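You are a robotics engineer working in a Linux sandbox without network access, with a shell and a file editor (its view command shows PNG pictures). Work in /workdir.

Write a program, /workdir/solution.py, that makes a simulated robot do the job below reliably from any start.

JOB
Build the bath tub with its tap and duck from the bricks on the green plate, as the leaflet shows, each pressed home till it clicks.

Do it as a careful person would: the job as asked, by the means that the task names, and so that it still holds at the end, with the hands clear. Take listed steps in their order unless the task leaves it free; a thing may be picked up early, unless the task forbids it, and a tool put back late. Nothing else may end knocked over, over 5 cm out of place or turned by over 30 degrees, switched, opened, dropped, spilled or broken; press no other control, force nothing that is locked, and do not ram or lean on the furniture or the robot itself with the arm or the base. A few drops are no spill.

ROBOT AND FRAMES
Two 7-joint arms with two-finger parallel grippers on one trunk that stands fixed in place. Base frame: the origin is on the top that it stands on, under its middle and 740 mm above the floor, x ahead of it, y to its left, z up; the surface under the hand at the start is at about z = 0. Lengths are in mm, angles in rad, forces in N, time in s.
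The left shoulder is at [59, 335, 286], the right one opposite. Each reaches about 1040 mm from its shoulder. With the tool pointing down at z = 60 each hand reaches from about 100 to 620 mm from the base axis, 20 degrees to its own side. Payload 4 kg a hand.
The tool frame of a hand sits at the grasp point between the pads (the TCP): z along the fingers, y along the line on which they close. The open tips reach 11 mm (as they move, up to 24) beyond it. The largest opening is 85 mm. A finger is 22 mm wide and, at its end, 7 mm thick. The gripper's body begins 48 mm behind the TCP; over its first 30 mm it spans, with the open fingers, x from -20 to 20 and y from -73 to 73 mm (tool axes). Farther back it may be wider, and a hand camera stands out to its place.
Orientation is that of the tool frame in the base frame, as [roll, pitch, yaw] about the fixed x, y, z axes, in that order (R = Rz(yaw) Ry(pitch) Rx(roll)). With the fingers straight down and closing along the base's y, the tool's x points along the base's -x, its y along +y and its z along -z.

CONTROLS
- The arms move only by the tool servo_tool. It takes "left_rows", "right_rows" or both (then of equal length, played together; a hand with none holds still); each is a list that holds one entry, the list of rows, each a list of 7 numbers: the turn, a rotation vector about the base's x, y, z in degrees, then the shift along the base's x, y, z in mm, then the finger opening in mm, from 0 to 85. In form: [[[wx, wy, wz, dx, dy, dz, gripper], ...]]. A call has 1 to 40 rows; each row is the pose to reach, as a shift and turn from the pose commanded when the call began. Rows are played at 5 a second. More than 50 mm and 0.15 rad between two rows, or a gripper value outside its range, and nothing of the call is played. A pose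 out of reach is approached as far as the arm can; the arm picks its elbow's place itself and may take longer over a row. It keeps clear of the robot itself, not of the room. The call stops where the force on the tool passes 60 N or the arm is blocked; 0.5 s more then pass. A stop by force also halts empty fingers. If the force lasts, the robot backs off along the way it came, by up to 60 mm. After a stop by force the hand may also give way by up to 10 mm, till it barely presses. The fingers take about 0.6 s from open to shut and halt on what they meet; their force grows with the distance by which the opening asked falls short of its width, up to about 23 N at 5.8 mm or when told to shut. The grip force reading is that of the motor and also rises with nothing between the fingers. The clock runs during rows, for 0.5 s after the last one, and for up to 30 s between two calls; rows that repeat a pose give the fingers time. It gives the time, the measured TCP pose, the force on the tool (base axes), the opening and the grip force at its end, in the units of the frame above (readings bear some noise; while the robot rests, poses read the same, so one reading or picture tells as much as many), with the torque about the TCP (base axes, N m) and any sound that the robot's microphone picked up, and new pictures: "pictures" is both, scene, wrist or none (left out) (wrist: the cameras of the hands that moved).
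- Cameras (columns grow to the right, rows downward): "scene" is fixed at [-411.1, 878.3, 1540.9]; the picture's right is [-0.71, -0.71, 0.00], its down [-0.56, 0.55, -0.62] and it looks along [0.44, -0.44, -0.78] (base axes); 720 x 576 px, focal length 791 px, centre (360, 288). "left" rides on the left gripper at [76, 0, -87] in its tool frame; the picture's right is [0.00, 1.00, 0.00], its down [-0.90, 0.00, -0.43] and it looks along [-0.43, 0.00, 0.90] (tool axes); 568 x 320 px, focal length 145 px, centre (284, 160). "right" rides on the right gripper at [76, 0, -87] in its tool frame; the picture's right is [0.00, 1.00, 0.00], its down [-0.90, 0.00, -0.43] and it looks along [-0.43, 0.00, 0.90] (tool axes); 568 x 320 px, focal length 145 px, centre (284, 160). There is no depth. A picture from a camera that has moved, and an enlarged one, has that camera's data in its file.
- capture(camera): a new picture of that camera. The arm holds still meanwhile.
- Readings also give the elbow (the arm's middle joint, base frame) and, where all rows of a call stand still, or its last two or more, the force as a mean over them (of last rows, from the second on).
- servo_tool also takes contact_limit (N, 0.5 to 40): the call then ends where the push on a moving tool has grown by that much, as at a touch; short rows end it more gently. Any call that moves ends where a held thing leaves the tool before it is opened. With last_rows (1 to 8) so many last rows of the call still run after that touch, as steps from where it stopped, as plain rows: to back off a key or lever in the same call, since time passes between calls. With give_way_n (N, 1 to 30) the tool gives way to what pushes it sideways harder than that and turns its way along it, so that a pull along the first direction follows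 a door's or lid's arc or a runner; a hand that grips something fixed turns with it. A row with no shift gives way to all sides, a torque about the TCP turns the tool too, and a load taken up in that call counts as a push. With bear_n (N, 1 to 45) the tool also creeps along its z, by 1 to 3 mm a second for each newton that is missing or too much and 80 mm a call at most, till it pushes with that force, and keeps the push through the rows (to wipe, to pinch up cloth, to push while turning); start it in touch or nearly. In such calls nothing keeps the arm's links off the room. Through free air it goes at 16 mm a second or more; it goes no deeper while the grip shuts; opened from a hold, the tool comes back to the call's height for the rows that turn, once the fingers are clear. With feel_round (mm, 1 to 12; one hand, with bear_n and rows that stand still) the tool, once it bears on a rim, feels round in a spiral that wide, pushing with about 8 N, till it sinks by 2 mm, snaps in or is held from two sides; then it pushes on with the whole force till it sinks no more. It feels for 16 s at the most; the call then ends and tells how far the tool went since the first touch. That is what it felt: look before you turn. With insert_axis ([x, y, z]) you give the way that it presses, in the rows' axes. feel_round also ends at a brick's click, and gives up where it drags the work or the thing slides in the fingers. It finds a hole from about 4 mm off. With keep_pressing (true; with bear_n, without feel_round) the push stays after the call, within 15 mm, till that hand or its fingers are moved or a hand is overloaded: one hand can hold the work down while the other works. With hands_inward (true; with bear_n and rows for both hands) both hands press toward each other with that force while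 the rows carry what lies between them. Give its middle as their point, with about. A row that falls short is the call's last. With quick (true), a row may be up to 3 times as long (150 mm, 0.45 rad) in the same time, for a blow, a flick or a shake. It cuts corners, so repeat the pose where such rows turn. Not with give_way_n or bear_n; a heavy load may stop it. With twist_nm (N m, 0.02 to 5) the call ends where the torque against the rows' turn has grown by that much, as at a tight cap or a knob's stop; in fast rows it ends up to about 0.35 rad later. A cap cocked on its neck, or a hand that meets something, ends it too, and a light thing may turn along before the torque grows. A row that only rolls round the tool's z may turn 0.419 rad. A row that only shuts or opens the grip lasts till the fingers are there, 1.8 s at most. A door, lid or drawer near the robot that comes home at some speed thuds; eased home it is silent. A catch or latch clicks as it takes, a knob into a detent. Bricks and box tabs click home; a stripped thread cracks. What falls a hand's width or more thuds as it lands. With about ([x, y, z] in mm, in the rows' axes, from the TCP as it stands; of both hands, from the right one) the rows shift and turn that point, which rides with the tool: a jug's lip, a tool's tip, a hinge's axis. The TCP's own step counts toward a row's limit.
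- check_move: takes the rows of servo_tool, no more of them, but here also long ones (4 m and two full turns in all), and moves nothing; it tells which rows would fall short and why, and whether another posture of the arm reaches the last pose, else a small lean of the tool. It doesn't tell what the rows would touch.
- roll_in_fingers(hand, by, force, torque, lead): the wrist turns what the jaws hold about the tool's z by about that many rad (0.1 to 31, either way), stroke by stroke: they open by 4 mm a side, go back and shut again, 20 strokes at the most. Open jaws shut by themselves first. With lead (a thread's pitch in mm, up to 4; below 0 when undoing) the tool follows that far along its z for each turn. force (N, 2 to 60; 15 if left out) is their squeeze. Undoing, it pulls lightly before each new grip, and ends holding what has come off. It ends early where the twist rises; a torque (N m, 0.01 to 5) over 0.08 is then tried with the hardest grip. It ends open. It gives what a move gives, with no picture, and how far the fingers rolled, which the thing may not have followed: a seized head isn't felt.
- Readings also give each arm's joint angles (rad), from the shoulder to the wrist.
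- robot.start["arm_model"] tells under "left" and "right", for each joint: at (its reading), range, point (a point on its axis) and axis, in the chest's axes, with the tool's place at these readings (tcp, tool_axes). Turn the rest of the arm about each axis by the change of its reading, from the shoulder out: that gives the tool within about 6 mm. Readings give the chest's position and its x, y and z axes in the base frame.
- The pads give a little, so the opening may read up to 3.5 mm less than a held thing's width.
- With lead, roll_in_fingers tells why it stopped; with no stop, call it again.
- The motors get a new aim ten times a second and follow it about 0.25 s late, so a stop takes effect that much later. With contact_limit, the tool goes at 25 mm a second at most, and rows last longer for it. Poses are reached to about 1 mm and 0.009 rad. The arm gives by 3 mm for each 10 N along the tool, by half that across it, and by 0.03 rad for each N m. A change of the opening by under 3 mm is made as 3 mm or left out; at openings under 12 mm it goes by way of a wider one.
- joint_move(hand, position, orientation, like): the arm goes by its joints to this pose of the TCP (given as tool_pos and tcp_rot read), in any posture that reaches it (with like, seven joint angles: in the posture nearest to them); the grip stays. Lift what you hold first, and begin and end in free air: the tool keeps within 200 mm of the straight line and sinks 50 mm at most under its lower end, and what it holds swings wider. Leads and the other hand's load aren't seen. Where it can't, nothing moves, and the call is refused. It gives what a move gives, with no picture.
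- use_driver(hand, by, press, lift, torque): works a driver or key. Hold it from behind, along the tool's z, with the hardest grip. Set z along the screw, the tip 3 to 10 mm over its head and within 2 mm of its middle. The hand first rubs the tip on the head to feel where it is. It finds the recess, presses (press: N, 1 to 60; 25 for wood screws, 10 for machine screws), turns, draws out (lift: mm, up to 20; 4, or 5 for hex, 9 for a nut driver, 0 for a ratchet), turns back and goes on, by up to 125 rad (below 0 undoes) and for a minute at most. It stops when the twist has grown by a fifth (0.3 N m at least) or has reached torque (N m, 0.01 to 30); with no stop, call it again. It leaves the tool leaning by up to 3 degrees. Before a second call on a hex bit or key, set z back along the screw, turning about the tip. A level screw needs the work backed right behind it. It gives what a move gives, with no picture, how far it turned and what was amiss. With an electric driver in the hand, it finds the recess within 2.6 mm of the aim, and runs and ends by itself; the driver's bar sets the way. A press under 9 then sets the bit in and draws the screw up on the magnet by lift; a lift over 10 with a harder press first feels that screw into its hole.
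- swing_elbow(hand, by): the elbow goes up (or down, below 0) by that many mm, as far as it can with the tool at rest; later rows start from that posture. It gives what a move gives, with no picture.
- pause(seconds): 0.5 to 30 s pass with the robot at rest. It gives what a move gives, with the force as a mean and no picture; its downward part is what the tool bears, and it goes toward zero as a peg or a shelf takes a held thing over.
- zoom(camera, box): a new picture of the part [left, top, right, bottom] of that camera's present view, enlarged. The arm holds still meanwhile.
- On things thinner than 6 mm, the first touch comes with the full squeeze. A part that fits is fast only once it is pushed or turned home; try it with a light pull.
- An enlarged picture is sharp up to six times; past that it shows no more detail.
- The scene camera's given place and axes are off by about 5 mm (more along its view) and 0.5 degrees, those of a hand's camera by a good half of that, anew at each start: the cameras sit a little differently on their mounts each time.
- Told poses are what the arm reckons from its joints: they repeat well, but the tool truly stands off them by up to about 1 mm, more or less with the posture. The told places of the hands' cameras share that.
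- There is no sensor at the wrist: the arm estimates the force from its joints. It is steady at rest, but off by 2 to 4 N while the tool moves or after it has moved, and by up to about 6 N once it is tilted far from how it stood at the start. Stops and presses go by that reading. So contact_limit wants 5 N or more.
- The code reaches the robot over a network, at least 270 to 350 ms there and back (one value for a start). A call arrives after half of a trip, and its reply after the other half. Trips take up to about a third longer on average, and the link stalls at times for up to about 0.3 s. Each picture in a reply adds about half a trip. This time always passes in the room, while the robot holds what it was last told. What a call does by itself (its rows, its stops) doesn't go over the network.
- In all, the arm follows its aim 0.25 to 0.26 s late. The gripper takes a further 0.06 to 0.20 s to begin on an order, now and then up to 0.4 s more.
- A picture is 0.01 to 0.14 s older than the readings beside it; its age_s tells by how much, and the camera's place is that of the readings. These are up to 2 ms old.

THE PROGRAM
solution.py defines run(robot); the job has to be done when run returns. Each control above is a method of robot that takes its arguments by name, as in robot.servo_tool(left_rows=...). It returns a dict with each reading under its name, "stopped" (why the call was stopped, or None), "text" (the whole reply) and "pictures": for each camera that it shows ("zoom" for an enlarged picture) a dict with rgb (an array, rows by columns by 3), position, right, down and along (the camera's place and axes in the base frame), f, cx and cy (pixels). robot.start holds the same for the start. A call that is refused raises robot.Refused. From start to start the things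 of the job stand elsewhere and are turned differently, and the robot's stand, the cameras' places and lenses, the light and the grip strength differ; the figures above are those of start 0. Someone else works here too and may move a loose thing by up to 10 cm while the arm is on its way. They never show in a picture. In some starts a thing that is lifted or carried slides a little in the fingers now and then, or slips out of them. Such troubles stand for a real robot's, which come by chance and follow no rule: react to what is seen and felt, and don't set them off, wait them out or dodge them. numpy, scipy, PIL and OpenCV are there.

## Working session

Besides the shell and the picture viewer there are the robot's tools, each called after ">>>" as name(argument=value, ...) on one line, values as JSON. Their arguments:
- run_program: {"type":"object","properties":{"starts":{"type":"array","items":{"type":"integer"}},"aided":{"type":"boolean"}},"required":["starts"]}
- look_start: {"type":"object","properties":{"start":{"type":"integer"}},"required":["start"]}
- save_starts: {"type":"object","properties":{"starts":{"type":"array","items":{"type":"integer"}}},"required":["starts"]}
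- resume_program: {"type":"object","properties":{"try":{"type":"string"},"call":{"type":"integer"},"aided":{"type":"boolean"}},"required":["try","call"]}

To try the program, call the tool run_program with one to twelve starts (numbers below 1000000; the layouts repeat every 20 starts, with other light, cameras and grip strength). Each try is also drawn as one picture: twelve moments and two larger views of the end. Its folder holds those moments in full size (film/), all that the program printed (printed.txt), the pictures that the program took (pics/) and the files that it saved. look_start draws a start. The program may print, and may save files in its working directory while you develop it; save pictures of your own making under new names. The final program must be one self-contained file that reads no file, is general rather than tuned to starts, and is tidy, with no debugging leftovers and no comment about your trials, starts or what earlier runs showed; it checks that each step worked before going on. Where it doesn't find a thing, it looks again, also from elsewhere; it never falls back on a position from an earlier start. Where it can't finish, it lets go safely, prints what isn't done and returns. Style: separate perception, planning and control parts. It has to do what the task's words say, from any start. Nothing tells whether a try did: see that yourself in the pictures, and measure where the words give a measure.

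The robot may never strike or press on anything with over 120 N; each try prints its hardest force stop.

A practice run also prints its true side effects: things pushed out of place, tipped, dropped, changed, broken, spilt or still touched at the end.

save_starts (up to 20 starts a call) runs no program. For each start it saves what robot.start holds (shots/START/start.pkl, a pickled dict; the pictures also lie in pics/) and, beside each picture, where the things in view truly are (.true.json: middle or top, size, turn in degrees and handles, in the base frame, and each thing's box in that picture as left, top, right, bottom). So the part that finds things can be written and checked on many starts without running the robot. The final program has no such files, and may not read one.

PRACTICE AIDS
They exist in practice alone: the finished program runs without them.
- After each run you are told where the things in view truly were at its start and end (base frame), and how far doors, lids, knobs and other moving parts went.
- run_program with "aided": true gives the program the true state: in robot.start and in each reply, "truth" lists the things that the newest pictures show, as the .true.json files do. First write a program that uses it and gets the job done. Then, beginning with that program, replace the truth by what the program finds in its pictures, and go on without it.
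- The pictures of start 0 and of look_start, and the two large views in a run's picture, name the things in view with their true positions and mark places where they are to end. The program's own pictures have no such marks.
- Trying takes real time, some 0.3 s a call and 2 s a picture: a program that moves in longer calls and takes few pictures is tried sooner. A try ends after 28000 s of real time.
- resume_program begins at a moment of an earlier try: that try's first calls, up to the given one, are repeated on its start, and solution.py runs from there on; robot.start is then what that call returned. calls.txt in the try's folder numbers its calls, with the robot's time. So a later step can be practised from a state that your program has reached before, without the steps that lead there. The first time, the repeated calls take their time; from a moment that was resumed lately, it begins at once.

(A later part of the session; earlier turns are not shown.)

```bash
cd /workdir && cat dev/src/c_plan.py
```

```text
# ======================================================================================
# Planning
# ======================================================================================

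BOARD_H = 6.0
LOOSE_H = 32.0                # nothing that lies loose on the table reaches higher
FINGER_HALF = 11.0
HOVER = 50.0                  # a hand looks at a piece from this far above its grasp
TOOL_DOWN = pose_of(rotvec=(math.pi, 0, 0))


def straight(start, goal, step, turn_step=0.12):
    """Poses on the straight way to `goal`, without the start."""
    distance, angle = gap_between(start, goal)
    count = max(1, math.ceil(max(distance / step, angle / turn_step)))
    shift, turn = goal[:3, 3] - start[:3, 3], rotvec_of(inverse(start) @ goal)
    return [pose_of(shift * k / count) @ start @ pose_of(rotvec=turn * k / count) for k in range(1, count + 1)]


def tip_reach(opening):
    """How far the fingertips stand beyond the TCP. They swing on an arc."""
    return math.sqrt(57 ** 2 - (opening / 2 - 6.3) ** 2) - 32.95


def hand_boxes(opening):
    """The hand as boxes (low corner, high corner) in the tool frame, from the fingertips back."""
    tip, gap = tip_reach(opening), opening / 2
    finger = [((-FINGER_HALF, gap, tip - 14), (FINGER_HALF, gap + 8, tip)),
              ((-FINGER_HALF, gap, tip - 38), (FINGER_HALF, gap + 12, tip - 14)),
              ((-14, gap + 3, tip - 38), (14, gap + 23, tip - 24)),
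              ((-19, gap - 4, -48), (19, gap + 33, tip - 38))]
    boxes = [box for low, high in finger
             for box in ((low, high), ((low[0], -high[1], low[2]), (high[0], -low[1], high[2])))]
    body, wrist = ((-20, -73, -100), (20, 73, -48)), ((-45, -45, -330), (45, 45, -80))
    camera = ((50, -45, -120), (100, 45, -72))
    return np.array([*boxes, body, wrist, camera], float)


def skin(low, high, step):
    """Points on the faces of a box."""
    axes = [np.linspace(a, b, math.ceil((b - a) / step) + 1) for a, b in zip(low, high)]
    points = np.array(list(itertools.product(*axes)))
    return points[np.any((points == low) | (points == high), axis=1)]


@lru_cache(maxsize=None)
def hand_points(opening):
    """Points round the hand, in the tool frame: close on the fingers, with a margin farther back."""
    boxes = hand_boxes(opening)
    return np.vstack([*(skin(low, high, 4) for low, high in boxes[:4]),
                      *(skin(low - 1, high + 1, 9) for low, high in boxes[4:8]),
                      *(skin(low - 5, high + 5, 18) for low, high in boxes[8:])])


def footprint(kind, margin=0.0):
    """Points all over a piece's underside."""
    half = kind.half + margin
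    points = skin([*-half, 0], [*half, 0], 4)
    return points[np.linalg.norm(points, axis=1) <= half[0] + 1] if kind.round else points


def heights_at(heights, points):
    cells = np.clip(np.round(cells_of(points)).astype(int), 0, np.array(heights.shape[::-1]) - 1)
    return heights[cells[..., 1], cells[..., 0]]


def clearance(heights, pose, points):
    """The least height of some points over what is under them."""
    points = apply(pose, points)
    return float((points[:, 2] - heights_at(heights, points)).min())


def add_piece(heights, kind, pose, grow):
    corners = corners_of(kind, pose)
    top = corners[:, 2].max()
    if kind.round:
        corners = apply(pose, [[kind.half[0] * math.cos(a), kind.half[0] * math.sin(a), z]
                               for a in np.arange(16) * math.pi / 8 for z in (0, kind.height)])
    fill(heights, corners, top, grow)


class World:
    """What is known of the table: the fixed things, the loose pieces, and the work on its base plate."""

    def __init__(self):
        self.board = None
        self.fixed = table_grid()
        self.pieces = []
        self.work = None
        self.built = 0
        self.refused = []         # tool poses that were tried and could not be reached

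    @property
    def target(self):
        """The pose that the next piece is to get."""
        return self.work @ MODEL[self.built][1]

    @property
    def headroom(self):
        """How far above its place the next piece is clear of all that is built."""
        top = max(place[2, 3] + kind.height for kind, place in work_parts(self.built)) + STUD_H
        return top + 20 - MODEL[self.built][1][2, 3]

    @property
    def missing(self):
        """The kinds that are still needed but not known to lie anywhere."""
        return Counter(kind for kind, _ in MODEL[self.built:]) - Counter(piece.kind for piece in self.pieces)

    def was_refused(self, tool):
        return any(within(tool, other, 8, 0.12) for other in self.refused)

    def work_screens(self):
        return [box_of(kind, self.work @ place, 1.0) for kind, place in MODEL[:self.built]]

    def set_fixed(self, board, backdrop, shoulders):
        self.board, self.fixed = board, backdrop.copy()
        if board is not None:
            fill(self.fixed, board, BOARD_H)
        for shoulder in shoulders:
            fill(self.fixed, [shoulder], shoulder[2] + 60, grow=52)

    def heights(self, without=None, grow=1.0, grow_work=1.0):
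        heights = self.fixed.copy()
        for piece in self.pieces:
            if piece is not without:
                add_piece(heights, piece.kind, piece.pose, grow)
        if self.work is not None:
            for kind, place in work_parts(self.built):
                add_piece(heights, kind, self.work @ place, grow_work)
        return heights

    def travel_heights(self):
        """Heights to pass over, with room for things that may have been moved since they were seen."""
        return np.maximum(self.heights(grow=10, grow_work=35), LOOSE_H)

    def settled(self, piece, eye):
        """A piece seen from afar, slid along the sight line until it rests on the table or the board."""
        pose = upright(piece.pose) if tilt_of(piece.pose) < 0.08 else piece.pose
        sink = clearance(np.minimum(self.fixed, BOARD_H), pose, footprint(piece.kind, -4))
        sight = pose[:3, 3] - eye
        return Piece(piece.kind, pose_of(-sink * sight / sight[2]) @ pose if sink < 7 else pose, piece.score)

    def note(self, piece):
        """Takes in a piece that was seen, in place of any known one that it overlaps."""
        self.pieces = [other for other in self.pieces if not overlapping(piece, other)] + [piece]

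    def margin_on_board(self, point):
        if self.board is None:
            return math.inf
        return cv2.pointPolygonTest(self.board.astype(np.float32), (float(point[0]), float(point[1])), True)


def overlapping(a, b):
    """Whether two pieces claim the same room."""
    return any(np.all(np.abs(apply(inverse(first.pose), second.middle) - [0, 0, first.kind.height / 2])
                      < [*first.kind.half + 6, first.kind.height / 2 + 8]) for first, second in ((a, b), (b, a)))


@lru_cache(maxsize=None)
def joints_of(index):
    """For each piece that a piece of the model sits on: the first and last stud column they share, along its x."""
    kind, place = MODEL[index]
    joints = []
    for other, below in work_parts(index):
        shared = [x for x in np.unique(kind.studs[:, 0]) if abs(place[0, 3] + x - below[0, 3]) < other.half[0]]
        if shared and abs(below[2, 3] + other.height - place[2, 3]) < 0.1:
            joints.append((min(shared), max(shared)))
    return joints


def bearing_middle(index):
    """Where along a piece a push bears evenly on the studs under it."""
    return (np.min(joints_of(index)) + np.max(joints_of(index))) / 2


def free_side(index):
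    """The way along x (1 or -1) that leads a piece away from a neighbour on its own level; 0 if it has none."""
    kind, place = MODEL[index]
    for other, beside in MODEL[:index]:
        apart = place[0, 3] - beside[0, 3]
        if abs(apart) < kind.half[0] + other.half[0] + 1 and beside[2, 3] + other.height > place[2, 3] + 0.1:
            return math.copysign(1, apart)
    return 0


class Reach:
    """What an arm can reach, from the robot's model of it."""

    MOST_ROLL = 2.45

    def __init__(self, start, side):
        model = start["arm_model"][side]
        points = np.array(start["chest position"]) + np.array(model["point"]) @ np.array(start["chest axes"])
        self.shoulder = np.array([*points[0][:2], points[1][2]])
        self.hand_length = math.dist(model["tcp"], model["point"][5])
        upper, fore = math.dist(points[1], points[3]), math.dist(points[3], points[5])
        far, near = (math.sqrt(upper ** 2 + fore ** 2 + 2 * upper * fore * math.cos(bend)) for bend in model["range"][3])
        self.near, self.far = near + 16, far - 16
        self.roll_sense = -np.sign(np.dot(model["axis"][6], model["tool_axes"][2]))

    def wrist(self, pose):
        """The wrist as seen from the shoulder: radius, bearing and height."""
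        x, y, z = pose[:3, 3] - self.hand_length * pose[:3, 2] - self.shoulder
        return np.array([math.hypot(x, y), math.atan2(y, x), z])

    def roll(self, pose):
        """How far the hand's camera is turned from facing away from the shoulder."""
        return wrap(yaw_of(pose) - self.wrist(pose)[1])

    def strain(self, *poses):
        """A cost for the worst of some tool poses; infinite if one is out of reach."""
        worst = 0.0
        for pose in poses:
            radius, _, height = self.wrist(pose)
            span, roll = math.hypot(radius, height), abs(self.roll(pose))
            spare = min(span - self.near, self.far - span, radius - 150)
            if spare < 0 or roll > self.MOST_ROLL:
                return math.inf
            worst = max(worst, 2 * math.exp(-spare / 25) + (roll / 2) ** 4)
        return worst


def route(arm, goal, heights, load=None):
    """Poses that take a hand to `goal`: round its shoulder, and over all that stands between.

    `load` are points on a held piece, in the tool frame. A load is carried low.
    """
    reach, ends = arm.reach, (arm.pose, goal)
    last_joint = reach.roll_sense * arm.joints[6]
    rolls = last_joint + wrap(reach.roll(arm.pose) - last_joint), reach.roll(goal)
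    leans = [rotvec_of(turn_z(-yaw_of(pose)) @ pose @ TOOL_DOWN) for pose in ends]
    first, last = (np.array([*reach.wrist(pose), roll, *lean]) for pose, roll, lean in zip(ends, rolls, leans))
    points = hand_points(round(arm.opening))
    if load is not None:
        points = np.vstack([points, load])
    sweep = (gap_between(*ends)[0] + 60 * abs(last[3] - first[3]))
    shares = np.linspace(0, 1, math.ceil(sweep / 8) + 2)
    poses, needs = [], []
    for share in shares:
        radius, bearing, height, roll, *lean = first + share * (last - first)
        pose = turn_z(bearing + roll) @ pose_of(rotvec=lean) @ TOOL_DOWN
        pose[:3, 3] = reach.shoulder + [radius * math.cos(bearing), radius * math.sin(bearing), height] + reach.hand_length * pose[:3, 2]
        crowded = math.sqrt(max(0.0, reach.near ** 2 - radius ** 2)) - height if radius < reach.near else -math.inf
        spare = min(clearance(heights, pose, points) - 14, -crowded)
        low = min(end[2, 3] for end in ends) if load is not None and 0 < share < 1 else pose[2, 3]
        poses.append(pose)
        needs.append(max(low, pose[2, 3] - spare))
    apart = np.abs(shares[:, None] - shares) * sweep
    levels = (np.array(needs) - 1.2 * np.maximum(apart - 20, 0)).max(axis=1)
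    return thinned([arm.pose, *(raised(pose, level - pose[2, 3]) for pose, level in zip(poses, levels)), goal])


def thinned(poses, step=32.0, turn_step=0.13):
    """Evenly spaced poses along a path, one to a row. Its first and last legs are kept, with a halt at their corners."""
    rows = straight(poses[0], poses[1], step * 0.6) + [poses[1]] * bool(gap_between(poses[0], poses[1])[0] > 5)
    fine = [pose for a, b in zip(poses[1:-2], poses[2:-1]) for pose in straight(a, b, step / 4, turn_step / 4)]
    for pose, following in zip(fine, fine[1:]):
        distance, angle = gap_between(rows[-1], following)
        if distance > step or angle > turn_step:
            rows.append(pose)
    return rows + [poses[-2]] * (1 + bool(gap_between(poses[-2], poses[-1])[0] > 5)) + straight(poses[-2], poses[-1], step * 0.5)


@dataclass(eq=False)
class Grasp:
    """A way to take a piece."""
    arm: object
    piece: Piece
    tool: np.ndarray      # the tool's pose when the fingers shut
    hold: np.ndarray      # the piece's pose in the tool frame
    width: float
    opening: float
    direct: bool          # the piece can be built in from this hold

    @property
    def hover(self):
        return raised(self.entry, HOVER - 24)

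    @property
    def entry(self):
        """The pose from which the fingers slide down along the piece's sides."""
        return pose_of(24 * self.piece.pose[:3, 2]) @ self.tool


@lru_cache(maxsize=None)
def ways_to_hold(kind, middle, plain):
    """Tool poses in a piece's frame, as (cost, pose, width between the pads).

    Plain ones stand square over the piece near `middle`, as it has to be held to be pressed home.
    """
    tips = [(0, 1.3), (0.4, 2.1), (1.2, 2.9), (2.5, 3.6)] if kind.height < BRICK_H else [(0, 8), (0.6, 11), (2, 13.5)]
    leans = [0] if plain else [0, *(sign * lean for lean in (0.15, 0.3, 0.45, 0.6, 0.75) for sign in (1, -1))]
    ways = []
    for spin in np.arange(16 if kind.round else 4) * (math.pi / 8 if kind.round else math.pi / 2):
        endwise = kind.cols != kind.rows and abs(math.sin(spin)) > 0.5
        width = 2 * kind.half[0 if endwise else 1]
        if endwise and (plain or width > 70):
            continue
        room = 4 if plain or kind.round else kind.half[1 if endwise else 0] - 8
        shifts = sorted({0, room, -room, room / 2, -room / 2})
        for lean, shift, (cost, tip) in itertools.product(leans, shifts, tips):
            if lean and kind.height == BRICK_H:
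                tip = max(2.0, tip - 14 * abs(lean))
            pose = (pose_of((middle if plain else 0, 0, tip + FINGER_HALF * abs(math.sin(lean))), (0, 0, spin))
                    @ pose_of((shift, 0, 0), (0, lean, 0)) @ pose_of((0, 0, tip_reach(width))) @ TOOL_DOWN)
            cost += 4 * abs(lean) + abs(shift) * (0.5 if plain else 0.1) + endwise + 0.8 * abs(math.sin(2 * spin))
            ways.append((cost, pose, width))
    return ways


def placing_strain(world, arm, hold, heights):
    """The cost of building in the next piece from a hold; infinite if it can't be done."""
    tool = world.target @ inverse(hold)
    strain = arm.reach.strain(tool, raised(tool, world.headroom))
    if strain == math.inf or world.was_refused(tool) or clearance(heights, tool, hand_points(40)) < 1.5:
        return math.inf
    return strain


def best_grasp(world, arms, pieces, plain):
    """The best way to take one of some pieces, or None."""
    options = []
    work_heights = world.heights(without=pieces[0] if len(pieces) == 1 else None)
    for piece, arm in itertools.product(pieces, arms):
        for cost, way, width in ways_to_hold(piece.kind, bearing_middle(world.built) if plain else 0.0, plain):
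            if plain:
                cost += placing_strain(world, arm, inverse(way), work_heights)
            for turn in piece.kind.turns if plain else [0]:
                tool = piece.pose @ turn_z(turn) @ way
                total = cost + arm.reach.strain(tool, raised(tool, HOVER)) if cost < math.inf else cost
                if total < math.inf:
                    distance, angle = gap_between(arm.pose, raised(tool, HOVER))
                    total += 0.3 * min(distance / 40, 1) + distance / 500 + 0.35 * angle
                    options += [(total + extra, Grasp(arm, piece, tool, inverse(way), width, round(width + gap), plain))
                                for extra, gap in ((0, 14), (0.5, 9), (1.5, 5.5))]
    heights = {piece: world.heights(without=piece) for piece in pieces}
    for _, grasp in sorted(options, key=lambda option: option[0]):
        poses = [(grasp.tool, grasp.opening), (grasp.tool, round(grasp.width) + 3), (grasp.entry, grasp.opening)]
        if (all(clearance(heights[grasp.piece], pose, hand_points(opening)) > 0.5 for pose, opening in poses)
                and not world.was_refused(grasp.tool)):
            return grasp
    return None


def plan_grasp(world, arms):
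    """A grasp for the next piece. If it can't be built in from where it lies, one to move it, or a neighbour."""
    wanted = [piece for piece in world.pieces if piece.kind is MODEL[world.built][0]]
    grasp = best_grasp(world, arms, wanted, True) or best_grasp(world, arms, wanted, False)
    neighbours = [other for other in world.pieces if other not in wanted
                  and any(math.dist(other.middle, piece.middle) < other.kind.half[0] + piece.kind.half[0] + 35 for piece in wanted)]
    return grasp or (best_grasp(world, arms, neighbours, False) if neighbours else None)


def plan_set_down(world, arms, arm, kind, hold, width):
    """A pose on a free, level spot for a held piece, if possible one from which it can be built in."""
    heights, here = world.heights(grow=6, grow_work=12), arm.pose @ hold
    wanted = kind is MODEL[world.built][0]

    def remoteness(spot):
        spans = [math.dist(spot, other.reach.shoulder[:2]) for other in arms]
        return math.dist(spot, here[:2, 3]) + 5 * sum(max(0, 290 - span, span - 640) for span in spans)

    under, fallback, tried = footprint(kind, 12), None, 0
    for spot in sorted(itertools.product(range(150, 490, 20), range(-440, 460, 20)), key=remoteness):
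        level = float(heights_at(heights, spot))
        for turn in sorted(np.arange(-6, 6) * math.pi / 6, key=abs) if level <= BOARD_H else ():
            pose = pose_of((*spot, level), (0, 0, yaw_of(here) + turn))
            tool = pose @ inverse(hold)
            if (np.any(heights_at(heights, apply(pose, under)) != level) or arm.reach.strain(tool, raised(tool, HOVER)) > 1.5
                    or clearance(heights, raised(tool, 2), hand_points(round(width + 10))) < 0):
                continue
            if not wanted or best_grasp(world, arms, [Piece(kind, pose)], True):
                return pose
            fallback, tried = pose if fallback is None else fallback, tried + 1
            if tried > 60:
                return fallback
    return fallback
```

```bash
cd /workdir && cat dev/src/d_control.py; cat dev/debug.py dev/sum.py dev/lib.py
```

```text
# ======================================================================================
# Control
# ======================================================================================

class Setback(Exception):
    """A step did not work. The job takes stock and tries again."""


@dataclass
class Load:
    """The piece in a hand."""
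    kind: Kind
    hold: np.ndarray      # its pose in the tool frame
    width: float


class Arm:
    """One arm with its gripper and its camera."""

    TILE = np.array([142, 80])                  # the part of the camera's picture that one enlargement takes
    NEAR_TILES = [(213, 72), (213, 144)]        # between and before the fingers
    FAR_TILES = [(left, top) for left in (146, 280) for top in (0, 72, 144)]

    def __init__(self, robot, side):
        self.robot, self.side = robot, side
        self.reach = Reach(robot.start, side)
        self.clicks = 0
        self.mount = np.eye(4)
        self.load = None
        self._read(robot.start)
        self.asked_opening = min(85.0, self.opening)

    def _read(self, reply):
        self.clicks += str(reply.get("heard", "")).count("click")
        if f"{self.side}_tool_pos" in reply:
            turn = Rotation.from_euler("xyz", reply[f"{self.side}_tcp_rot"]).as_rotvec()
            self.pose = pose_of(reply[f"{self.side}_tool_pos"], turn)
            self.force = np.array(reply[f"{self.side}_ft_force"], float)
            self.opening = float(np.clip(reply[f"{self.side}_opening"], 0, 85))
            self.joints = reply[f"{self.side}_joint angles"]

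    def _call(self, name, **arguments):
        try:
            reply = getattr(self.robot, name)(**arguments)
        except self.robot.Refused as refusal:
            raise Setback(f"the {self.side} arm refused a call: {refusal}") from refusal
        self._read(reply)
        return reply

    def _rows(self, rows, **options):
        """Plays rows of turn and shift. Tells whether they ran to their end."""
        rows = [[*map(float, row), float(self.asked_opening)] for row in rows]
        reply = self._call("servo_tool", **{f"{self.side}_rows": [rows]}, **options)
        if self.load and not self.holds(self.load.width):
            kind, self.load = self.load.kind, None
            raise Setback(f"the {kind.name} slipped out of the fingers")
        return not reply["stopped"]

    def holds(self, width):
        return -4.5 < self.opening - width < 3

    def follow(self, poses, **options):
        """Moves through poses, one to a row. Tells whether the last was reached without a stop."""
        poses = [*poses, poses[-1]]
        while poses:
            turns = (rotvec_of(pose @ inverse(self.pose)) for pose in poses[:40])
            rows = [[*np.degrees(turn), *(pose[:3, 3] - self.pose[:3, 3])]
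                    for pose, turn in zip(poses, itertools.takewhile(lambda turn: np.linalg.norm(turn) < 2.7, turns))]
            if not (self._rows(rows, **options) and within(self.pose, poses[len(rows) - 1], 7, 0.06)):
                return False
            poses = poses[len(rows):]
        return True

    def go(self, goal, step=15.0, **options):
        return self.follow(straight(self.pose, goal, step), **options)

    def go_exactly(self, goal):
        """A short move that comes to its goal from above, since the arm leaves out steps of under a millimetre."""
        return self.follow([*straight(self.pose, raised(goal, 3), 6), goal])

    def rise(self, height):
        return self.go(raised(self.pose, height))

    def grip(self, opening):
        self.asked_opening = opening
        self._rows([np.zeros(6)] * 2)

    def release(self, gap):
        width, self.load = self.load.width, None
        self.grip(min(85.0, width + gap))

    def press(self, limit, enough):
        """Pushes down in short steps until `enough(sink, push)` or the push reaches `limit`; then eases off."""
        start, idle, depth, push = self.pose[2, 3], self.force[2], 0.0, 0.0
        while push < limit - 1.5 and depth < limit:
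            step = float(np.clip((limit - push) / 4, 2, 6))
            count = math.ceil(step / 1.2)
            ran = self._rows([[0, 0, 0, 0, 0, -step * min(k, count) / count] for k in range(1, count + 2)])
            if not ran:
                return
            depth, push = depth + step, self.force[2] - idle
            if enough(start - self.pose[2, 3], push):
                break
        spring = depth - (start - self.pose[2, 3])
        self._rows([[0, 0, 0, 0, 0, spring * share] for share in (0.4, 0.8, 1, 1)])

    def _view(self, picture):
        screens = [(self.pose, low - 1.5, high + 1.5) for low, high in hand_boxes(self.opening)[:-1]]
        return View(picture, self.mount, screens)

    def look(self, tiles=NEAR_TILES):
        boxes = [[*corner, *map(int, corner + self.TILE)] for corner in tiles]
        return [self._view(self._call("zoom", camera=self.side, box=box)["pictures"]["zoom"]) for box in boxes]

    def look_wide(self):
        return self._view(self._call("capture", camera=self.side)["pictures"][self.side])




# ---------------------------------------------------------------- dev logging (not in the final file)
import functools, time, traceback, pickle
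np.set_printoptions(precision=2, suppress=True, linewidth=220)
_LOG = open("log.txt", "w"); _S = dict(n=0, clock=0, pics=0, truth=None, job=None)
def _log(*a): print(f"[{_S['n']} {_S['clock']:.0f}s p{_S['pics']}]", *a, file=_LOG, flush=True)
def _p(pose): return f"{np.round(pose[:3,3],1).tolist()} yaw{math.degrees(yaw_of(pose)):.1f} t{math.degrees(tilt_of(pose)):.1f}"
def _d(a, b):
    o = inverse(b) @ a
    return f"{np.round(o[:3,3],2).tolist()} r{np.round(np.degrees(rotvec_of(o)),2).tolist()}"
def _wrap(owner, name, before=None, after=None):
    get = (lambda: owner[name]) if isinstance(owner, dict) else (lambda: getattr(owner, name))
    f = get()
    @functools.wraps(f)
    def g(*a, **k):
        if before: before(*a, **k)
        try: r = f(*a, **k)
        except Setback as e:
            if not getattr(e, "logged", 0): e.logged = 1; _log("SETBACK in", name, ":", e)
            raise
        if after: after(r, *a, **k)
        return r
    owner.__setitem__(name, g) if isinstance(owner, dict) else setattr(owner, name, g)
def _after_call(r, arm, name, **k):
    _S["n"] += 1; _S["clock"] = r.get("clock", _S["clock"])
    if r.get("truth"): _S["truth"] = r["truth"]
    if name == "servo_tool":
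        rows = k[arm.side + "_rows"][0]
        _log(f"  . {arm.side[0]} {len(rows)}r {np.round(rows[-1][3:6],1).tolist()} -> {_p(arm.pose)} F{arm.force} o{arm.opening:.1f} g{r.get(arm.side+'_grasp_force')}",
             r.get("stopped") or "", r.get("heard") or "", (np.round(arm.joints, 1).tolist() if len(rows) > 12 else ""))
    else:
        _S["pics"] += 1
        if r.get("heard"): _log("  . heard", r["heard"])
_wrap(Arm, "_call", after=_after_call)
def _fit(r, views, parts, pose, prior=None, reaches=None): _S["fit"] = r
_wrap(globals(), "fit_edges", after=_fit)
_wrap(globals(), "track_work", after=lambda r, v, b, last: _log("  work", None if r is None else (_p(r) + " moved " + _d(r, last)), f"{_S['fit'].studs:.2f}/{_S['fit'].outline:.2f} n{_S['fit'].samples}"))
_wrap(globals(), "track_piece", after=lambda r, v, kind, guess: _log("  piece", None if r is None else _d(r, guess), f"{_S['fit'].studs:.2f}/{_S['fit'].outline:.2f} n{_S['fit'].samples} w{_S['fit'].widen}"))
_wrap(globals(), "solve_mount", after=lambda r, s, h: _log("MOUNT", _d(r[0], np.eye(4)), "plate", _p(r[1]), f"misfit {r[2]:.2f}"))
_wrap(globals(), "plan_grasp", after=lambda g, *a: _log("plan", g and f"{g.arm.side} {g.piece.kind.name} at {_p(g.piece.pose)} s{g.piece.score:.2f} direct={g.direct} open{g.opening} tool {_p(g.tool)}"))
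_wrap(globals(), "plan_set_down", after=lambda p, *a: _log("set down at", p is not None and _p(p)))
def _survey(r, job, shots):
    w = job.world
    _log("SURVEY work", _p(w.work), "board", None if w.board is None else w.board.round().tolist(), "missing", [k.name for k in w.missing])
    for p in w.pieces: _log("     -", p.kind.name, _p(p.pose), f"{p.score:.2f}")
_wrap(Job, "read_survey", after=_survey)
_wrap(Job, "sight", after=lambda r, job, arm: _log("  sight: piece in target", _d(arm.pose @ arm.load.hold, job.world.target), "tips in piece", apply(inverse(arm.load.hold), [0, 0, tip_reach(arm.load.width)])))
_wrap(Job, "advance", before=lambda job: _log(f"===== {job.world.built} {MODEL[job.world.built][0].name}"))
_wrap(Job, "secure", before=lambda job, *a: _log("secure; clicks", job.clicks), after=lambda r, job, *a: _log("built", job.world.built))
_wrap(Arm, "press", before=lambda arm, limit, e: _log("press", limit))
for _n in ("take_stock", "pick", "place", "set_down", "push_home", "approach", "calibrate"):
    _wrap(Job, _n, before=functools.partial(lambda n, *a, **k: _log(n), _n))
_run = run
def run(robot):
    t = time.time()
    try: _run(robot)
    except Exception: _log(traceback.format_exc()); raise
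    _log("END real", round(time.time() - t), "cpu", round(time.process_time()))
import sys,re,glob
for run in sorted(glob.glob(f'/workdir/runs/{sys.argv[1]}_*'),key=lambda r:int(r.split('start')[-1])):
    out=[]; cur=''; inpress=False; last=''
    for l in open(run+'/log.txt'):
        m=re.match(r'\[(\d+) (\d+)s p\d+\] (.*)',l)
        if not m: out.append(l.rstrip()[:150]); continue
        n,t,b=m.groups()
        if b.startswith('====='):
            out.append(cur); cur=f"{b.split()[1]}:"
        elif b.startswith('plan'):
            cur+=b.split()[1][0].upper() if 'None' not in b else '?'
        elif b.startswith('  sight'): cur+='s'
        elif b.startswith('press'): cur+='P' if '24' in b else 'F'
        elif b.startswith('set down'): cur+='D'
        elif b.startswith('SURVEY'): cur+=' V'+('('+re.search(r'missing \[(.*)\]',b).group(1).replace("'",'')+')' if 'missing []' not in b else '')
        elif b.startswith('SETBACK'): cur+=f' <{n}:{b.split(":",1)[1]}>'
        elif b.startswith('MOUNT'): cur+=' m'+b.split('misfit')[1].strip()
        elif b.startswith('END'): cur+=' '+b+f' t{t}'
        if 'click' in b and b.startswith('  .'):
            f=re.search(r'F\[(.*?)\]',b); cur+='!'*b.count('click')+(f"{float(f.group(1).split()[2]):.0f}" if f else '')
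    print(run.split('/')[-1],' '.join(out+[cur]))
import sys,glob,json,re,os
sys.path.insert(0,'/workdir/dev')
import numpy as np, cv2
from PIL import Image
src=''.join(open(f).read() for f in sorted(glob.glob('/workdir/dev/src/*.py')))
exec(compile(src,'/tmp/joined.py','exec'),globals()); open('/tmp/joined.py','w').write(src)
def pic(path):
    d=json.load(open(path[:-4]+'.json')); d={k:np.array(v) if isinstance(v,list) else v for k,v in d.items()}
    d['rgb']=np.array(Image.open(path).convert('RGB')); return d
def save(ims,cols,path='/tmp/m0.png',scale=1):
    h=max(i.shape[0] for i in ims); w=max(i.shape[1] for i in ims); rows=(len(ims)+cols-1)//cols
    out=np.zeros((rows*h,cols*w,3),np.uint8)
    for k,i in enumerate(ims):
        if i.ndim==2: i=np.dstack([i]*3)
        out[(k//cols)*h:(k//cols)*h+i.shape[0],(k%cols)*w:(k%cols)*w+i.shape[1]]=np.clip(i,0,255)
    if scale!=1: out=cv2.resize(out,None,fx=scale,fy=scale,interpolation=cv2.INTER_AREA)
    Image.fromarray(out).save(path)
def stitch(ps):
    x0=[-p['cx'] for p in ps]; y0=[-p['cy'] for p in ps]; X=min(x0); Y=min(y0)
    out=np.zeros((int(round(max(y0)-Y))+320,int(round(max(x0)-X))+568,3),np.uint8)
    for p,x,y in zip(ps,x0,y0): out[int(round(y-Y)):int(round(y-Y))+320,int(round(x-X)):int(round(x-X))+568]=p['rgb']
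    return dict(ps[0],rgb=out,cx=-X,cy=-Y)
def pics(run):
    d=f'/workdir/runs/{run}/pics/'
    return [d+f for f in sorted(os.listdir(d),key=lambda f:int(f.split('_')[0])) if f.endswith('.png') and not f.startswith('000')]
def draw(view,parts,pose,scale=2):
    im=cv2.resize(view.rgb,None,fx=scale,fy=scale,interpolation=cv2.INTER_CUBIC).clip(0,255).astype(np.uint8)
    rows=visible_edges(view,parts,pose)
    for p in (view.project(apply(pose,rows[:,:3]))+.5)*scale-.5: cv2.circle(im,tuple(np.round(p*8).astype(int)),8,(0,255,0),-1,cv2.LINE_AA,3)
    return im
```

```bash
cd /workdir && cat dev/src/e_job.py
```

```text
# ======================================================================================
# The job
# ======================================================================================

READY = STUD_H + 1.5          # a held piece is lined up this far above its place
GRIP_PUSH, FINGER_PUSH = 24.0, 40.0
MOST_TRIES = 16               # for one piece

# Where the left hand looks at the whole table from, as x, y, z and yaw; the right hand mirrors it.
LOOKOUTS = [(289, 270, 344, 0), (200, 200, 290, 0), (300, 400, 300, 0.9), (330, 190, 290, -0.6)]


def hand_pose(x, y, z, yaw):
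    return pose_of((x, y, z), (0, 0, yaw)) @ TOOL_DOWN


def screened(views, screens):
    """The same views with some more things in their way."""
    copies = [copy.copy(view) for view in views]
    for view in copies:
        view.screens = view.screens + screens
    return copies


def misfit_of(kind, pose, target):
    """How far a piece stands above its place at the most, and how far aside."""
    points = footprint(kind, -4)
    off = apply(inverse(target) @ pose, points) - points
    return off[:, 2].max(), np.linalg.norm(off[:, :2], axis=1).max()


class Job:
    def __init__(self, robot):
        self.arms = [Arm(robot, side) for side in ("left", "right")]
        self.world = World()
        self.world.set_fixed(None, table_grid(), self.shoulders)
        self.uncalibrated = list(self.arms)
        self.clicks_before = 0
        self.unchecked = False        # a piece has been let go on the work and not yet been found home

    @property
    def shoulders(self):
        return [arm.reach.shoulder for arm in self.arms]

    @property
    def clicks(self):
        """Clicks heard since the last piece went home."""
        return sum(arm.clicks for arm in self.arms) - self.clicks_before

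    # ---- moving about

    def move(self, arm, goal):
        load = arm.load and apply(arm.load.hold, footprint(arm.load.kind))
        if not arm.follow(route(arm, goal, self.world.travel_heights(), load)):
            raise Setback(f"the {arm.side} arm did not get to its goal")

    def park(self, arm):
        side = np.sign(arm.reach.shoulder[1])
        goal = hand_pose(*arm.reach.shoulder[:2] + [190, side * 230], 330, side * 0.85)
        if not within(arm.pose, goal, 20, 0.2):
            self.move(arm, goal)

    def travel(self, arm, goal, opening=None):
        """Takes one hand to a goal, with the other out of its way."""
        for other in self.arms:
            if other is not arm:
                self.park(other)
        if opening is not None:
            arm.asked_opening = opening
        self.move(arm, goal)

    # ---- taking stock

    def go_to_lookouts(self, x, y, z, yaw):
        for arm in sorted(self.arms, key=lambda arm: arm.pose[2, 3]):
            side, arm.asked_opening = np.sign(arm.reach.shoulder[1]), 85.0
            self.move(arm, hand_pose(x, side * y, z, side * yaw))

    def find_plate(self):
        for lookout in LOOKOUTS:
            self.go_to_lookouts(*lookout)
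            for arm in self.arms:
                if fit := find_work(arm.look(Arm.FAR_TILES), 0, AREA_LOW, AREA_HIGH):
                    self.world.work = fit.pose
                    return
        raise Setback("the base plate is not to be seen")

    def survey(self):
        """Finds the work, the loose pieces and the fixed things, from as many lookouts as that takes."""
        shots = []
        for lookout in LOOKOUTS:
            self.go_to_lookouts(*lookout)
            shots += [(arm.look_wide(), arm.look(Arm.FAR_TILES)) for arm in self.arms]
            self.read_survey(shots)
            if not self.world.missing:
                return

    def read_survey(self, shots):
        """Takes in pairs of a wide view and its enlarged views."""
        world = self.world
        fits = [fit for _, views in shots if (fit := find_work(views, world.built, AREA_LOW, AREA_HIGH))]
        if fits:
            world.work = nearest_turn(BASE, max(fits, key=lambda fit: fit.score * math.sqrt(fit.samples)).pose, world.work)
        found = [(piece, views[0]) for _, views in shots for piece in self.pieces_in(views, pose_of((0, 0, BOARD_H / 2)))]
        covers = [corners_of(piece.kind, piece.pose) for piece, _ in found]
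        covers += [corners_of(kind, world.work @ place) for kind, place in work_parts(world.built)]
        board, wood, seen = table_layers([wide for wide, _ in shots], BOARD_H, covers)
        corners = find_board(board, seen, world.work[:3, 3])
        far_edge = corners[:, 0].max() if corners is not None else max(cover[:, 0].max() for cover in covers)
        world.set_fixed(corners, backdrop_heights(wood, seen, far_edge + 12), self.shoulders)
        world.pieces = []
        for piece, view in sorted(found, key=lambda pair: pair[0].score):
            world.note(world.settled(piece, view.pose[:3, 3]))

    def pieces_in(self, views, ground, reach=900.0):
        """The loose pieces that some views show whole, on a plane and round its origin."""
        views = screened(views, self.world.work_screens())
        found = identify(views, ground, np.full(2, -reach), np.full(2, reach))
        return [piece for piece in found if shown_whole(views, piece)]

    def see_work(self, views):
        pose = track_work(views, self.world.built, self.world.work)
        if pose is None:
            raise Setback("the base plate is not where it was")
        self.world.work = pose

    def calibrate(self, arm):
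        """Finds how the camera truly sits on the hand, from three sights of the base plate and a touch on it."""
        world, sights = self.world, []
        middle = world.work[:3, 3]
        bearing = arm.reach.wrist(hand_pose(*middle, 0))[1]
        for roll in (-1.6, 1.6, 0):
            self.travel(arm, hand_pose(*middle[:2], 150, bearing + roll), 85.0)
            views = arm.look()
            self.see_work(views)
            sights.append((views[0].told, inverse(views[0].pose) @ world.work))
        spots = [hand_pose(*apply(world.work, [x, 0, BASE.height + STUD_H + tip_reach(0)]), bearing) for x in (0, 16, -16, 32, -32)]
        touch = min(spots, key=lambda spot: max(1.0, arm.reach.strain(spot)))
        arm.asked_opening = 0.0
        arm.go(raised(touch, 12), 25)
        touched = not arm.go(raised(touch, -10), 3, contact_limit=6)
        height = arm.pose[2, 3] - tip_reach(0) - STUD_H - BASE.height
        arm.rise(40)
        mount, plate, misfit = solve_mount(sights, height)
        if not touched or misfit > 2.5 or np.linalg.norm(mount[:3, 3]) > 12:
            raise Setback(f"the sights of the {arm.side} camera do not agree")
        arm.mount, world.work = mount, plate

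    def take_stock(self):
        """At the start and after a setback: empties the hands and finds everything anew."""
        world = self.world
        if self.uncalibrated:
            self.find_plate()
        while self.uncalibrated:
            self.calibrate(self.uncalibrated[-1])
            self.uncalibrated.pop()
        for arm in self.arms:
            if arm.load:
                self.set_down(arm)
        self.survey()
        if self.unchecked:
            self.secure(self.look_over(world.target))
        if world.built == 0:
            tap_end = min(place[0, 3] for _, place in MODEL)
            world.work = max((world.work @ turn_z(turn) for turn in BASE.turns),
                             key=lambda pose: world.margin_on_board(apply(pose, [tap_end, 0, 0])))

    def look_over(self, place):
        """Brings a hand to where its camera looks down on a place of the work, from a new side each time."""
        heights, world = self.world.heights(grow=10, grow_work=10), self.world
        options = []
        for arm, quarter in itertools.product(self.arms, range(4)):
            pose = hand_pose(*place[:2, 3], place[2, 3] + 30 + HOVER, yaw_of(world.work) + quarter * math.pi / 2)
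            pose = raised(pose, max(0.0, 15 - clearance(heights, pose, hand_points(46))))
            options.append((arm.reach.strain(pose) + 5 * world.was_refused(pose), arm, pose))
        _, arm, pose = min(options, key=lambda option: option[0])
        world.refused.append(pose)
        self.travel(arm, pose, 46.0)
        return arm

    # ---- taking a piece

    def approach(self):
        """Brings a hand over the next piece, until a look from there bears out the plan. Gives the grasp."""
        world, fresh = self.world, []
        for _ in range(7):
            grasp = plan_grasp(world, self.arms)
            if grasp is None:
                raise Setback(f"no {MODEL[world.built][0].name} is to be had")
            if grasp.piece in fresh and within(grasp.arm.pose, grasp.hover, 14, 0.35):
                return grasp
            try:
                self.travel(grasp.arm, grasp.hover, max(46.0, grasp.opening))
            except Setback:
                world.refused.append(grasp.tool)
                raise
            fresh = self.pieces_in(grasp.arm.look(), upright(grasp.piece.pose), 150.0)
            world.pieces.remove(grasp.piece)
            for piece in fresh:
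                piece.pose = upright(piece.pose) if tilt_of(piece.pose) < 0.03 else piece.pose
                world.note(piece)
            if not any(overlapping(piece, grasp.piece) or piece.kind is grasp.piece.kind for piece in fresh):
                raise Setback(f"the {grasp.piece.kind.name} is not where it was")
        raise Setback("the looks at a piece do not agree")

    def pick(self, grasp):
        arm, kind = grasp.arm, grasp.piece.kind
        arm.asked_opening = grasp.opening
        arrived = arm.go(grasp.entry, contact_limit=12) and arm.go(grasp.tool, 5, contact_limit=8)
        if not within(arm.pose, grasp.tool, 2.5, 0.04):
            self.world.refused.append(grasp.tool)
            arm.go(grasp.entry)
            raise Setback(f"the fingers did not get down to the {kind.name}")
        if not arrived:
            arm.rise(1.5)
        arm.grip(0.0)
        self.world.pieces.remove(grasp.piece)
        if not arm.holds(grasp.width):
            arm.grip(grasp.opening)
            arm.go(grasp.entry)
            raise Setback(f"the fingers did not get hold of the {kind.name}")
        arm.load = Load(kind, grasp.hold, grasp.width)
        arm.go(grasp.entry, 8)

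    def see_load(self, arm, views):
        """Measures how the piece lies in the hand. Gives its pose."""
        load = arm.load
        pose = track_piece(views, load.kind, arm.pose @ load.hold)
        if pose is None:
            raise Setback(f"the {load.kind.name} is not to be seen in the hand")
        load.hold = inverse(arm.pose) @ pose
        return pose

    def set_down(self, arm):
        """Puts the held piece on a free spot."""
        world, load = self.world, arm.load
        spot = plan_set_down(world, self.arms, arm, load.kind, load.hold, load.width)
        if spot is None:
            raise Setback(f"there is no free spot for the {load.kind.name}")
        self.travel(arm, raised(spot @ inverse(load.hold), HOVER))
        pose = track_piece(arm.look(), load.kind, arm.pose @ load.hold)
        if pose is not None:
            load.hold = inverse(arm.pose) @ pose
        tool = spot @ inverse(load.hold)
        arm.go(raised(tool, 8), contact_limit=8)
        arm.go(raised(tool, -8), 2, contact_limit=5)
        world.note(Piece(load.kind, upright(arm.pose @ load.hold)))
        arm.release(10)
        arm.rise(HOVER)

    # ---- building it in

    def sight(self, arm):
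        """Measures the held piece and the work in the same pictures. Gives how far it is above and aside of its place."""
        views = arm.look()
        pose = self.see_load(arm, views)
        self.see_work(screened(views, [box_of(arm.load.kind, pose, 1.5)]))
        return misfit_of(arm.load.kind, pose, self.world.target)

    def can_build_in(self, arm):
        """Whether the piece still lies in the fingers so that it can be pressed home."""
        tool = inverse(arm.load.hold)
        tips = apply(tool, [0, 0, tip_reach(arm.load.width)])
        return (tilt_of(tool) < 0.2 and abs(tips[0] - bearing_middle(self.world.built)) < 9 and tips[2] > -1
                and placing_strain(self.world, arm, arm.load.hold, self.world.heights()) < math.inf)

    def line_up(self, arm, offset):
        """Brings the held piece to just above its studs, `offset` aside. Tells whether it got there."""
        world, shy = self.world, free_side(self.world.built)
        for tolerance in np.linspace(0.3, 0.65, 8):
            self.sight(arm)
            if not self.can_build_in(arm):
                return False
            goal, tool = world.target @ pose_of((offset[0] + 0.1 * shy, offset[1], READY)), inverse(arm.load.hold)
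            above, aside = misfit_of(arm.load.kind, arm.pose @ arm.load.hold, goal)
            if aside < tolerance and abs(above) < 1.0:
                return True
            if aside > 12:
                self.travel(arm, raised(goal, world.headroom - READY) @ tool)
                continue
            beside = goal @ pose_of((1.5 * shy, 0, 0)) @ tool
            if above > 6 and not arm.follow([*straight(arm.pose, raised(beside, above), 6),
                                             *straight(raised(beside, above), raised(beside, 3), 5)], contact_limit=8):
                arm.rise(10)
                continue
            arm.go_exactly(goal @ tool)
        return False

    def place(self, arm):
        """Presses the held piece onto its studs. Tells whether it sits on them."""
        world = self.world
        self.travel(arm, raised(world.target, world.headroom) @ inverse(arm.load.hold))
        for offset in ((0, 0), (0, 0), (0.6, 0), (-0.6, 0), (0, 0.6), (0, -0.6)):
            if not self.line_up(arm, offset):
                break
            arm.press(GRIP_PUSH, lambda sink, push: self.clicks or (push > 14 and sink < READY - STUD_H + 0.6))
            if self.clicks or self.sight(arm)[0] < STUD_H - 0.8:
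                self.unchecked = True
                arm.release(14)
                arm.rise(HOVER)
                return True
            arm.rise(4)
        arm.rise(world.headroom)
        return False

    def push_home(self, arm, spots):
        """Presses on the piece's studs with the shut fingertips."""
        kind, target = MODEL[self.world.built][0], self.world.target
        heading = nearest_turn(BASE, target, arm.pose @ TOOL_DOWN)
        arm.grip(0.0)
        for x in spots:
            clicks = self.clicks
            above = hand_pose(*apply(target, [x, 0, kind.height + 2 * STUD_H + 2 + tip_reach(0)]), yaw_of(heading))
            if arm.go(above, contact_limit=8):
                arm.press(FINGER_PUSH, lambda sink, push: self.clicks > clicks)
            arm.go(raised(above, 4))

    def secure(self, arm):
        """Checks that the piece on the work is home, and presses it home if it is not."""
        world = self.world
        kind, lookout = MODEL[world.built][0], arm.pose
        for attempt in range(3):
            views = arm.look()
            self.see_work(screened(views, [box_of(kind, world.target, 3.0)]))
            pose = track_piece(views, kind, world.target)
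            if pose is None:
                self.unchecked = self.clicks > 0
                raise Setback(f"the {kind.name} is not where it was put")
            high, aside = misfit_of(kind, pose, world.target)
            if high < 1.3 and aside < 1.3 and (self.clicks or attempt == 2):
                world.pieces = [piece for piece in world.pieces if not overlapping(piece, Piece(kind, pose))]
                world.built, world.refused = world.built + 1, []
                self.clicks_before += self.clicks
                self.unchecked = False
                return
            if aside > 1.8 or attempt == 2:
                break
            self.push_home(arm, [np.mean(joint) for joint in joints_of(world.built)])
            arm.go(lookout)
            arm.grip(46.0)
        world.note(Piece(kind, pose))
        self.unchecked = False

    def advance(self):
        """One step: builds in the next piece, or moves a piece to where it can be taken better."""
        grasp = self.approach()
        self.pick(grasp)
        if grasp.direct and self.place(grasp.arm):
            self.secure(grasp.arm)
        else:
            self.set_down(grasp.arm)

    def build(self):
        """Works through the leaflet. Gives the setback that it could not get past, or None."""
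        tries, setback = Counter(), None
        while self.world.built < len(MODEL):
            tries[self.world.built] += 1
            if tries[self.world.built] > MOST_TRIES:
                return setback or Setback("it would not go home")
            try:
                if self.uncalibrated or setback:
                    self.take_stock()
                    setback = None
                else:
                    self.advance()
            except Setback as trouble:
                setback = trouble
        return None

    def clear_hands(self):
        for arm in self.arms:
            try:
                if arm.load:
                    self.set_down(arm)
                self.park(arm)
            except Setback as trouble:
                print(f"The {arm.side} hand could not be cleared away: {trouble}.")


def run(robot):
    job = Job(robot)
    setback = job.build()
    job.clear_hands()
    if setback:
        left = ", ".join(kind.name for kind, _ in MODEL[job.world.built:])
        print(f"Not done ({setback}). Still to be built in: {left}.")
    else:
        print("The bath tub is built.")
```

```bash
cd /workdir && python dev/sum.py 013; grep -n "===== 7" runs/013_start0/log.txt | head -3; awk '/===== 7 /{f=1} /===== 8 /{f=0} f' runs/013_start0/log.txt | grep -v '  \. ' | cut -c1-220 | head -70
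```

```text
013_start0  m0.23 m0.34 V 0:LLssssP!14 1:LLsssssssP!13 2:RRsssssssP!20 3:RRsssssP!20 4:RRssssP <223: the white 2x2 brick is not to be seen in the hand>D V 4:LLssP!20 5:LLsssP!20 6:LLssP!22 7:LLssD 7:LLsD 7:LLsD 7:LLsD 7:LLssD 7:LLssD 7:LLssP!23 8:LLssP!17 9:RRsssP!8 10:RRsssP!9 11:LLsssssP!20 12:LL <571: the fingers did not get down to the orange 2x3 plate> V 12:LL <596: the fingers did not get hold of the orange 2x3 plate> V 12:LLLD 12:LLssD 12:LLssP!13 13:RRsssP!18 END real 2145 cpu 65 t1126
013_start1  m0.53 m0.31 V(grey 2x3 plate) V 0:LLsssssP!10 1:LLsssssssP!14 2:LLsssssP!19 3:LLssssP!16 4:RRssssssP!16 5:RR <243: the fingers did not get hold of the white 2x4 brick> V(grey 2x3 plate) V 5:RRsssP!17 6:LLsssP!19 7:LLsssssP!20 8:LLssssssP!11 9:RRD 9:RRsssP!16 10:LLD 10:LLssP!12 11:LLsssssP!21 12:LLsssssssP!12 13:RRsssPsF!21 END real 1854 cpu 70 t941
013_start7  m0.32 m0.75 V 0:LLssssP!19 1:LLssssP!19 2:RRssP!19 3:RRsssssssP!18 4:RRsssP!16 5:RRsssssPsF!19 6:LLD 6:LLsssssP!20 7:LLD 7:LLsssPsF!27 8:LLsssP!22 9:RRRssssP!11 10:RRD 10:RRsD 10:RRssssssP!12 11:LLsssssP!16 12:RRssssP!15 13:RRssP!16 END real 1786 cpu 46 t919
013_start18  m0.33 m0.29 V 0:LLsssssP!11 1:LLsssP!11 2:RRssP!18 3:RR <142: the fingers did not get hold of the white 2x4 brick> V 3:LLsssssssP!18 4:LLssssssssP!20 5:RRD 5:RRsssssP!15 6:LLssP!21 7:LLssPsF!32 8:LLssP!20 9:LLsssP!17 10:RRsssP!19 11:LLsssssP!18 12:LLsssP!-2 13:RRssssP!16 END real 1520 cpu 43 t795
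400:[318 489s p148] ===== 7 light blue 2x4 plate
429:[340 527s p156] ===== 7 light blue 2x4 plate
453:[358 556s p162] ===== 7 light blue 2x4 plate
[318 489s p148] ===== 7 light blue 2x4 plate
[318 489s p148] approach
[318 489s p148] plan left light blue 2x4 plate at [483.9, 363.4, 5.5] yaw107.1 t8.5 s0.80 direct=True open46 tool [484.1, 367.0, 29.7] yaw-72.9 t8.5
[321 494s p150] plan left light blue 2x4 plate at [484.1, 364.0, 4.6] yaw-73.1 t8.4 s0.88 direct=True open46 tool [484.4, 367.6, 28.9] yaw-73.1 t8.4
[321 494s p150] pick
[325 503s p150] place
[328 507s p152]   piece [-0.1, -1.37, 0.47] r[-1.78, 0.81, -0.68] 0.75/0.70 n289 w[ 0.   -0.03 -0.01]
[328 507s p152]   work [341.5, 76.7, 5.7] yaw112.3 t0.2 moved [-0.05, 0.47, -0.07] r[-0.01, 0.03, 0.04] 0.79/0.78 n814
[328 507s p152]   sight: piece in target [0.5, -1.49, 31.59] r[-1.97, 1.03, -0.98] tips in piece [0.07 1.34 0.88]
[332 512s p154]   piece [-0.04, 0.25, 0.42] r[-0.01, 0.03, 0.1] 0.75/0.63 n290 w[-0.01 -0.02  0.02]
[332 512s p154]   work [341.7, 76.7, 5.7] yaw112.3 t0.2 moved [-0.07, -0.24, 0.01] r[0.0, -0.01, 0.01] 0.81/0.80 n672
[332 512s p154]   sight: piece in target [0.05, -0.08, 5.86] r[-0.07, -0.12, 0.44] tips in piece [0.11 1.09 0.46]
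[333 515s p154] set_down
[333 515s p154] set down at [390.0, 200.0, 6.0] yaw112.7 t0.0
[336 518s p156]   piece [-0.15, 0.05, -0.49] r[-0.0, -0.01, 0.15] 0.76/0.83 n290 w[ 0.01 -0.04 -0.05]
[340 527s p156] ===== 7 light blue 2x4 plate
[340 527s p156] approach
[340 527s p156] plan left light blue 2x4 plate at [389.9, 200.1, 5.6] yaw112.7 t0.0 s1.00 direct=True open46 tool [389.9, 200.1, 32.5] yaw-67.3 t0.0
[343 529s p158] plan left light blue 2x4 plate at [390.0, 200.6, 5.4] yaw-67.2 t0.0 s0.89 direct=True open46 tool [390.0, 200.6, 32.2] yaw-67.2 t0.0
[343 529s p158] pick
[347 538s p158] place
[350 541s p160]   piece [-0.36, -1.13, 0.34] r[-0.01, -0.04, -0.32] 0.73/0.76 n290 w[-0.01 -0.04 -0.03]
[350 541s p160]   work [341.6, 76.7, 5.5] yaw112.3 t0.3 moved [0.02, 0.08, -0.17] r[0.04, 0.01, 0.0] 0.78/0.78 n799
[350 541s p160]   sight: piece in target [-0.29, -1.46, 30.93] r[-0.36, -0.05, -0.12] tips in piece [0.36 1.13 3.26]
[351 544s p160] set_down
[351 544s p160] set down at [390.0, 200.0, 6.0] yaw112.1 t0.0
[354 547s p162]   piece [0.01, -0.08, 0.25] r[-0.01, -0.07, 0.07] 0.78/0.86 n295 w[ 0.   -0.04 -0.07]
[358 556s p162] ===== 7 light blue 2x4 plate
[358 556s p162] approach
[358 556s p162] plan left light blue 2x4 plate at [389.9, 199.7, 6.3] yaw112.3 t0.0 s1.00 direct=True open46 tool [389.9, 199.7, 32.4] yaw-67.7 t0.0
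[361 558s p164] plan left light blue 2x4 plate at [390.6, 200.6, 5.2] yaw-67.9 t0.0 s0.89 direct=True open46 tool [390.6, 200.6, 32.0] yaw-67.9 t0.0
[361 558s p164] pick
[365 567s p164] place
[368 569s p166]   piece [-1.01, -1.28, 0.83] r[0.01, -0.09, 0.62] 0.70/0.75 n301 w[ 0.02 -0.05 -0.05]
[368 569s p166]   work [341.7, 76.5, 5.7] yaw112.4 t0.2 moved [-0.15, 0.04, 0.19] r[-0.02, 0.01, 0.05] 0.78/0.77 n793
[368 569s p166]   sight: piece in target [-0.61, -1.27, 30.73] r[-0.08, -0.06, 0.48] tips in piece [1.03 1.27 2.77]
[369 572s p166] set_down
[369 572s p166] set down at [390.0, 200.0, 6.0] yaw112.8 t0.0
[372 575s p168]   piece [0.22, 0.52, 0.26] r[0.01, -0.11, -0.17] 0.75/0.72 n299 w[ 0.02 -0.03 -0.08]
[376 585s p168] ===== 7 light blue 2x4 plate
[376 585s p168] approach
[376 585s p168] plan left light blue 2x4 plate at [390.8, 199.8, 6.6] yaw113.1 t0.0 s1.00 direct=True open46 tool [390.8, 199.8, 31.9] yaw-66.9 t0.0
[379 587s p170] plan left light blue 2x4 plate at [390.3, 200.4, 5.1] yaw-67.4 t0.0 s0.89 direct=True open46 tool [390.3, 200.4, 32.0] yaw-67.4 t0.0
[379 587s p170] pick
[383 596s p170] place
[386 598s p172]   piece [-0.56, -1.34, 0.2] r[-0.03, -0.06, -0.03] 0.72/0.73 n298 w[-0.   -0.05 -0.05]
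[386 598s p172]   work [341.6, 76.7, 5.7] yaw112.3 t0.2 moved [0.13, -0.04, -0.01] r[0.0, 0.0, -0.04] 0.78/0.78 n802
[386 598s p172]   sight: piece in target [-0.55, -0.47, 31.11] r[0.05, 0.26, 0.39] tips in piece [0.56 1.34 3.4 ]
[387 601s p172] set_down
[387 601s p172] set down at [390.0, 200.0, 6.0] yaw112.7 t0.0
[390 604s p174]   piece [-0.09, 0.19, -0.39] r[-0.03, -0.08, -0.01] 0.75/0.79 n300 w[ 0.01 -0.03 -0.08]
[394 613s p174] ===== 7 light blue 2x4 plate
[394 613s p174] approach
[394 613s p174] plan left light blue 2x4 plate at [389.7, 199.3, 5.5] yaw112.6 t0.0 s1.00 direct=True open46 tool [389.7, 199.3, 32.3] yaw-67.4 t0.0
[397 615s p176] plan left light blue 2x4 plate at [390.3, 199.7, 5.4] yaw-67.5 t0.0 s0.90 direct=True open46 tool [390.3, 199.7, 32.2] yaw-67.5 t0.0
[397 615s p176] pick
[401 624s p176] place
[404 627s p178]   piece [-0.52, -0.93, 0.99] r[0.01, -0.05, -0.28] 0.72/0.74 n289 w[-0.02 -0.05 -0.04]
[404 627s p178]   work [341.3, 76.6, 5.7] yaw112.3 t0.3 moved [0.08, 0.31, -0.03] r[0.0, -0.02, -0.03] 0.78/0.77 n812
[404 627s p178]   sight: piece in target [-0.32, -1.34, 31.42] r[0.15, -0.01, -0.35] tips in piece [0.52 0.93 2.61]
[408 632s p180]   piece [-0.44, -0.39, 0.28] r[0.02, -0.03, -0.07] 0.75/0.68 n295 w[-0.03 -0.04 -0.01]
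[408 632s p180]   work [341.8, 76.7, 5.7] yaw112.3 t0.2 moved [-0.14, -0.42, 0.01] r[-0.02, 0.04, 0.0] 0.80/0.77 n676
[408 632s p180]   sight: piece in target [0.02, 0.44, 6.12] r[0.19, -0.13, 0.15] tips in piece [0.96 1.32 2.32]
[409 635s p180] set_down
[409 635s p180] set down at [390.0, 200.0, 6.0] yaw112.4 t0.0
[412 638s p182]   piece [0.16, -0.15, -0.14] r[0.02, -0.07, 0.1] 0.79/0.77 n286 w[ 0.01 -0.04 -0.06]
[416 647s p182] ===== 7 light blue 2x4 plate
[416 647s p182] approach
[416 647s p182] plan left light blue 2x4 plate at [390.1, 200.2, 6.3] yaw112.4 t0.0 s1.00 direct=True open46 tool [390.1, 200.2, 32.4] yaw-67.6 t0.0
[419 649s p184] plan left light blue 2x4 plate at [388.4, 200.1, 5.3] yaw-67.4 t0.0 s0.88 direct=True open46 tool [388.4, 200.1, 32.2] yaw-67.4 t0.0
```

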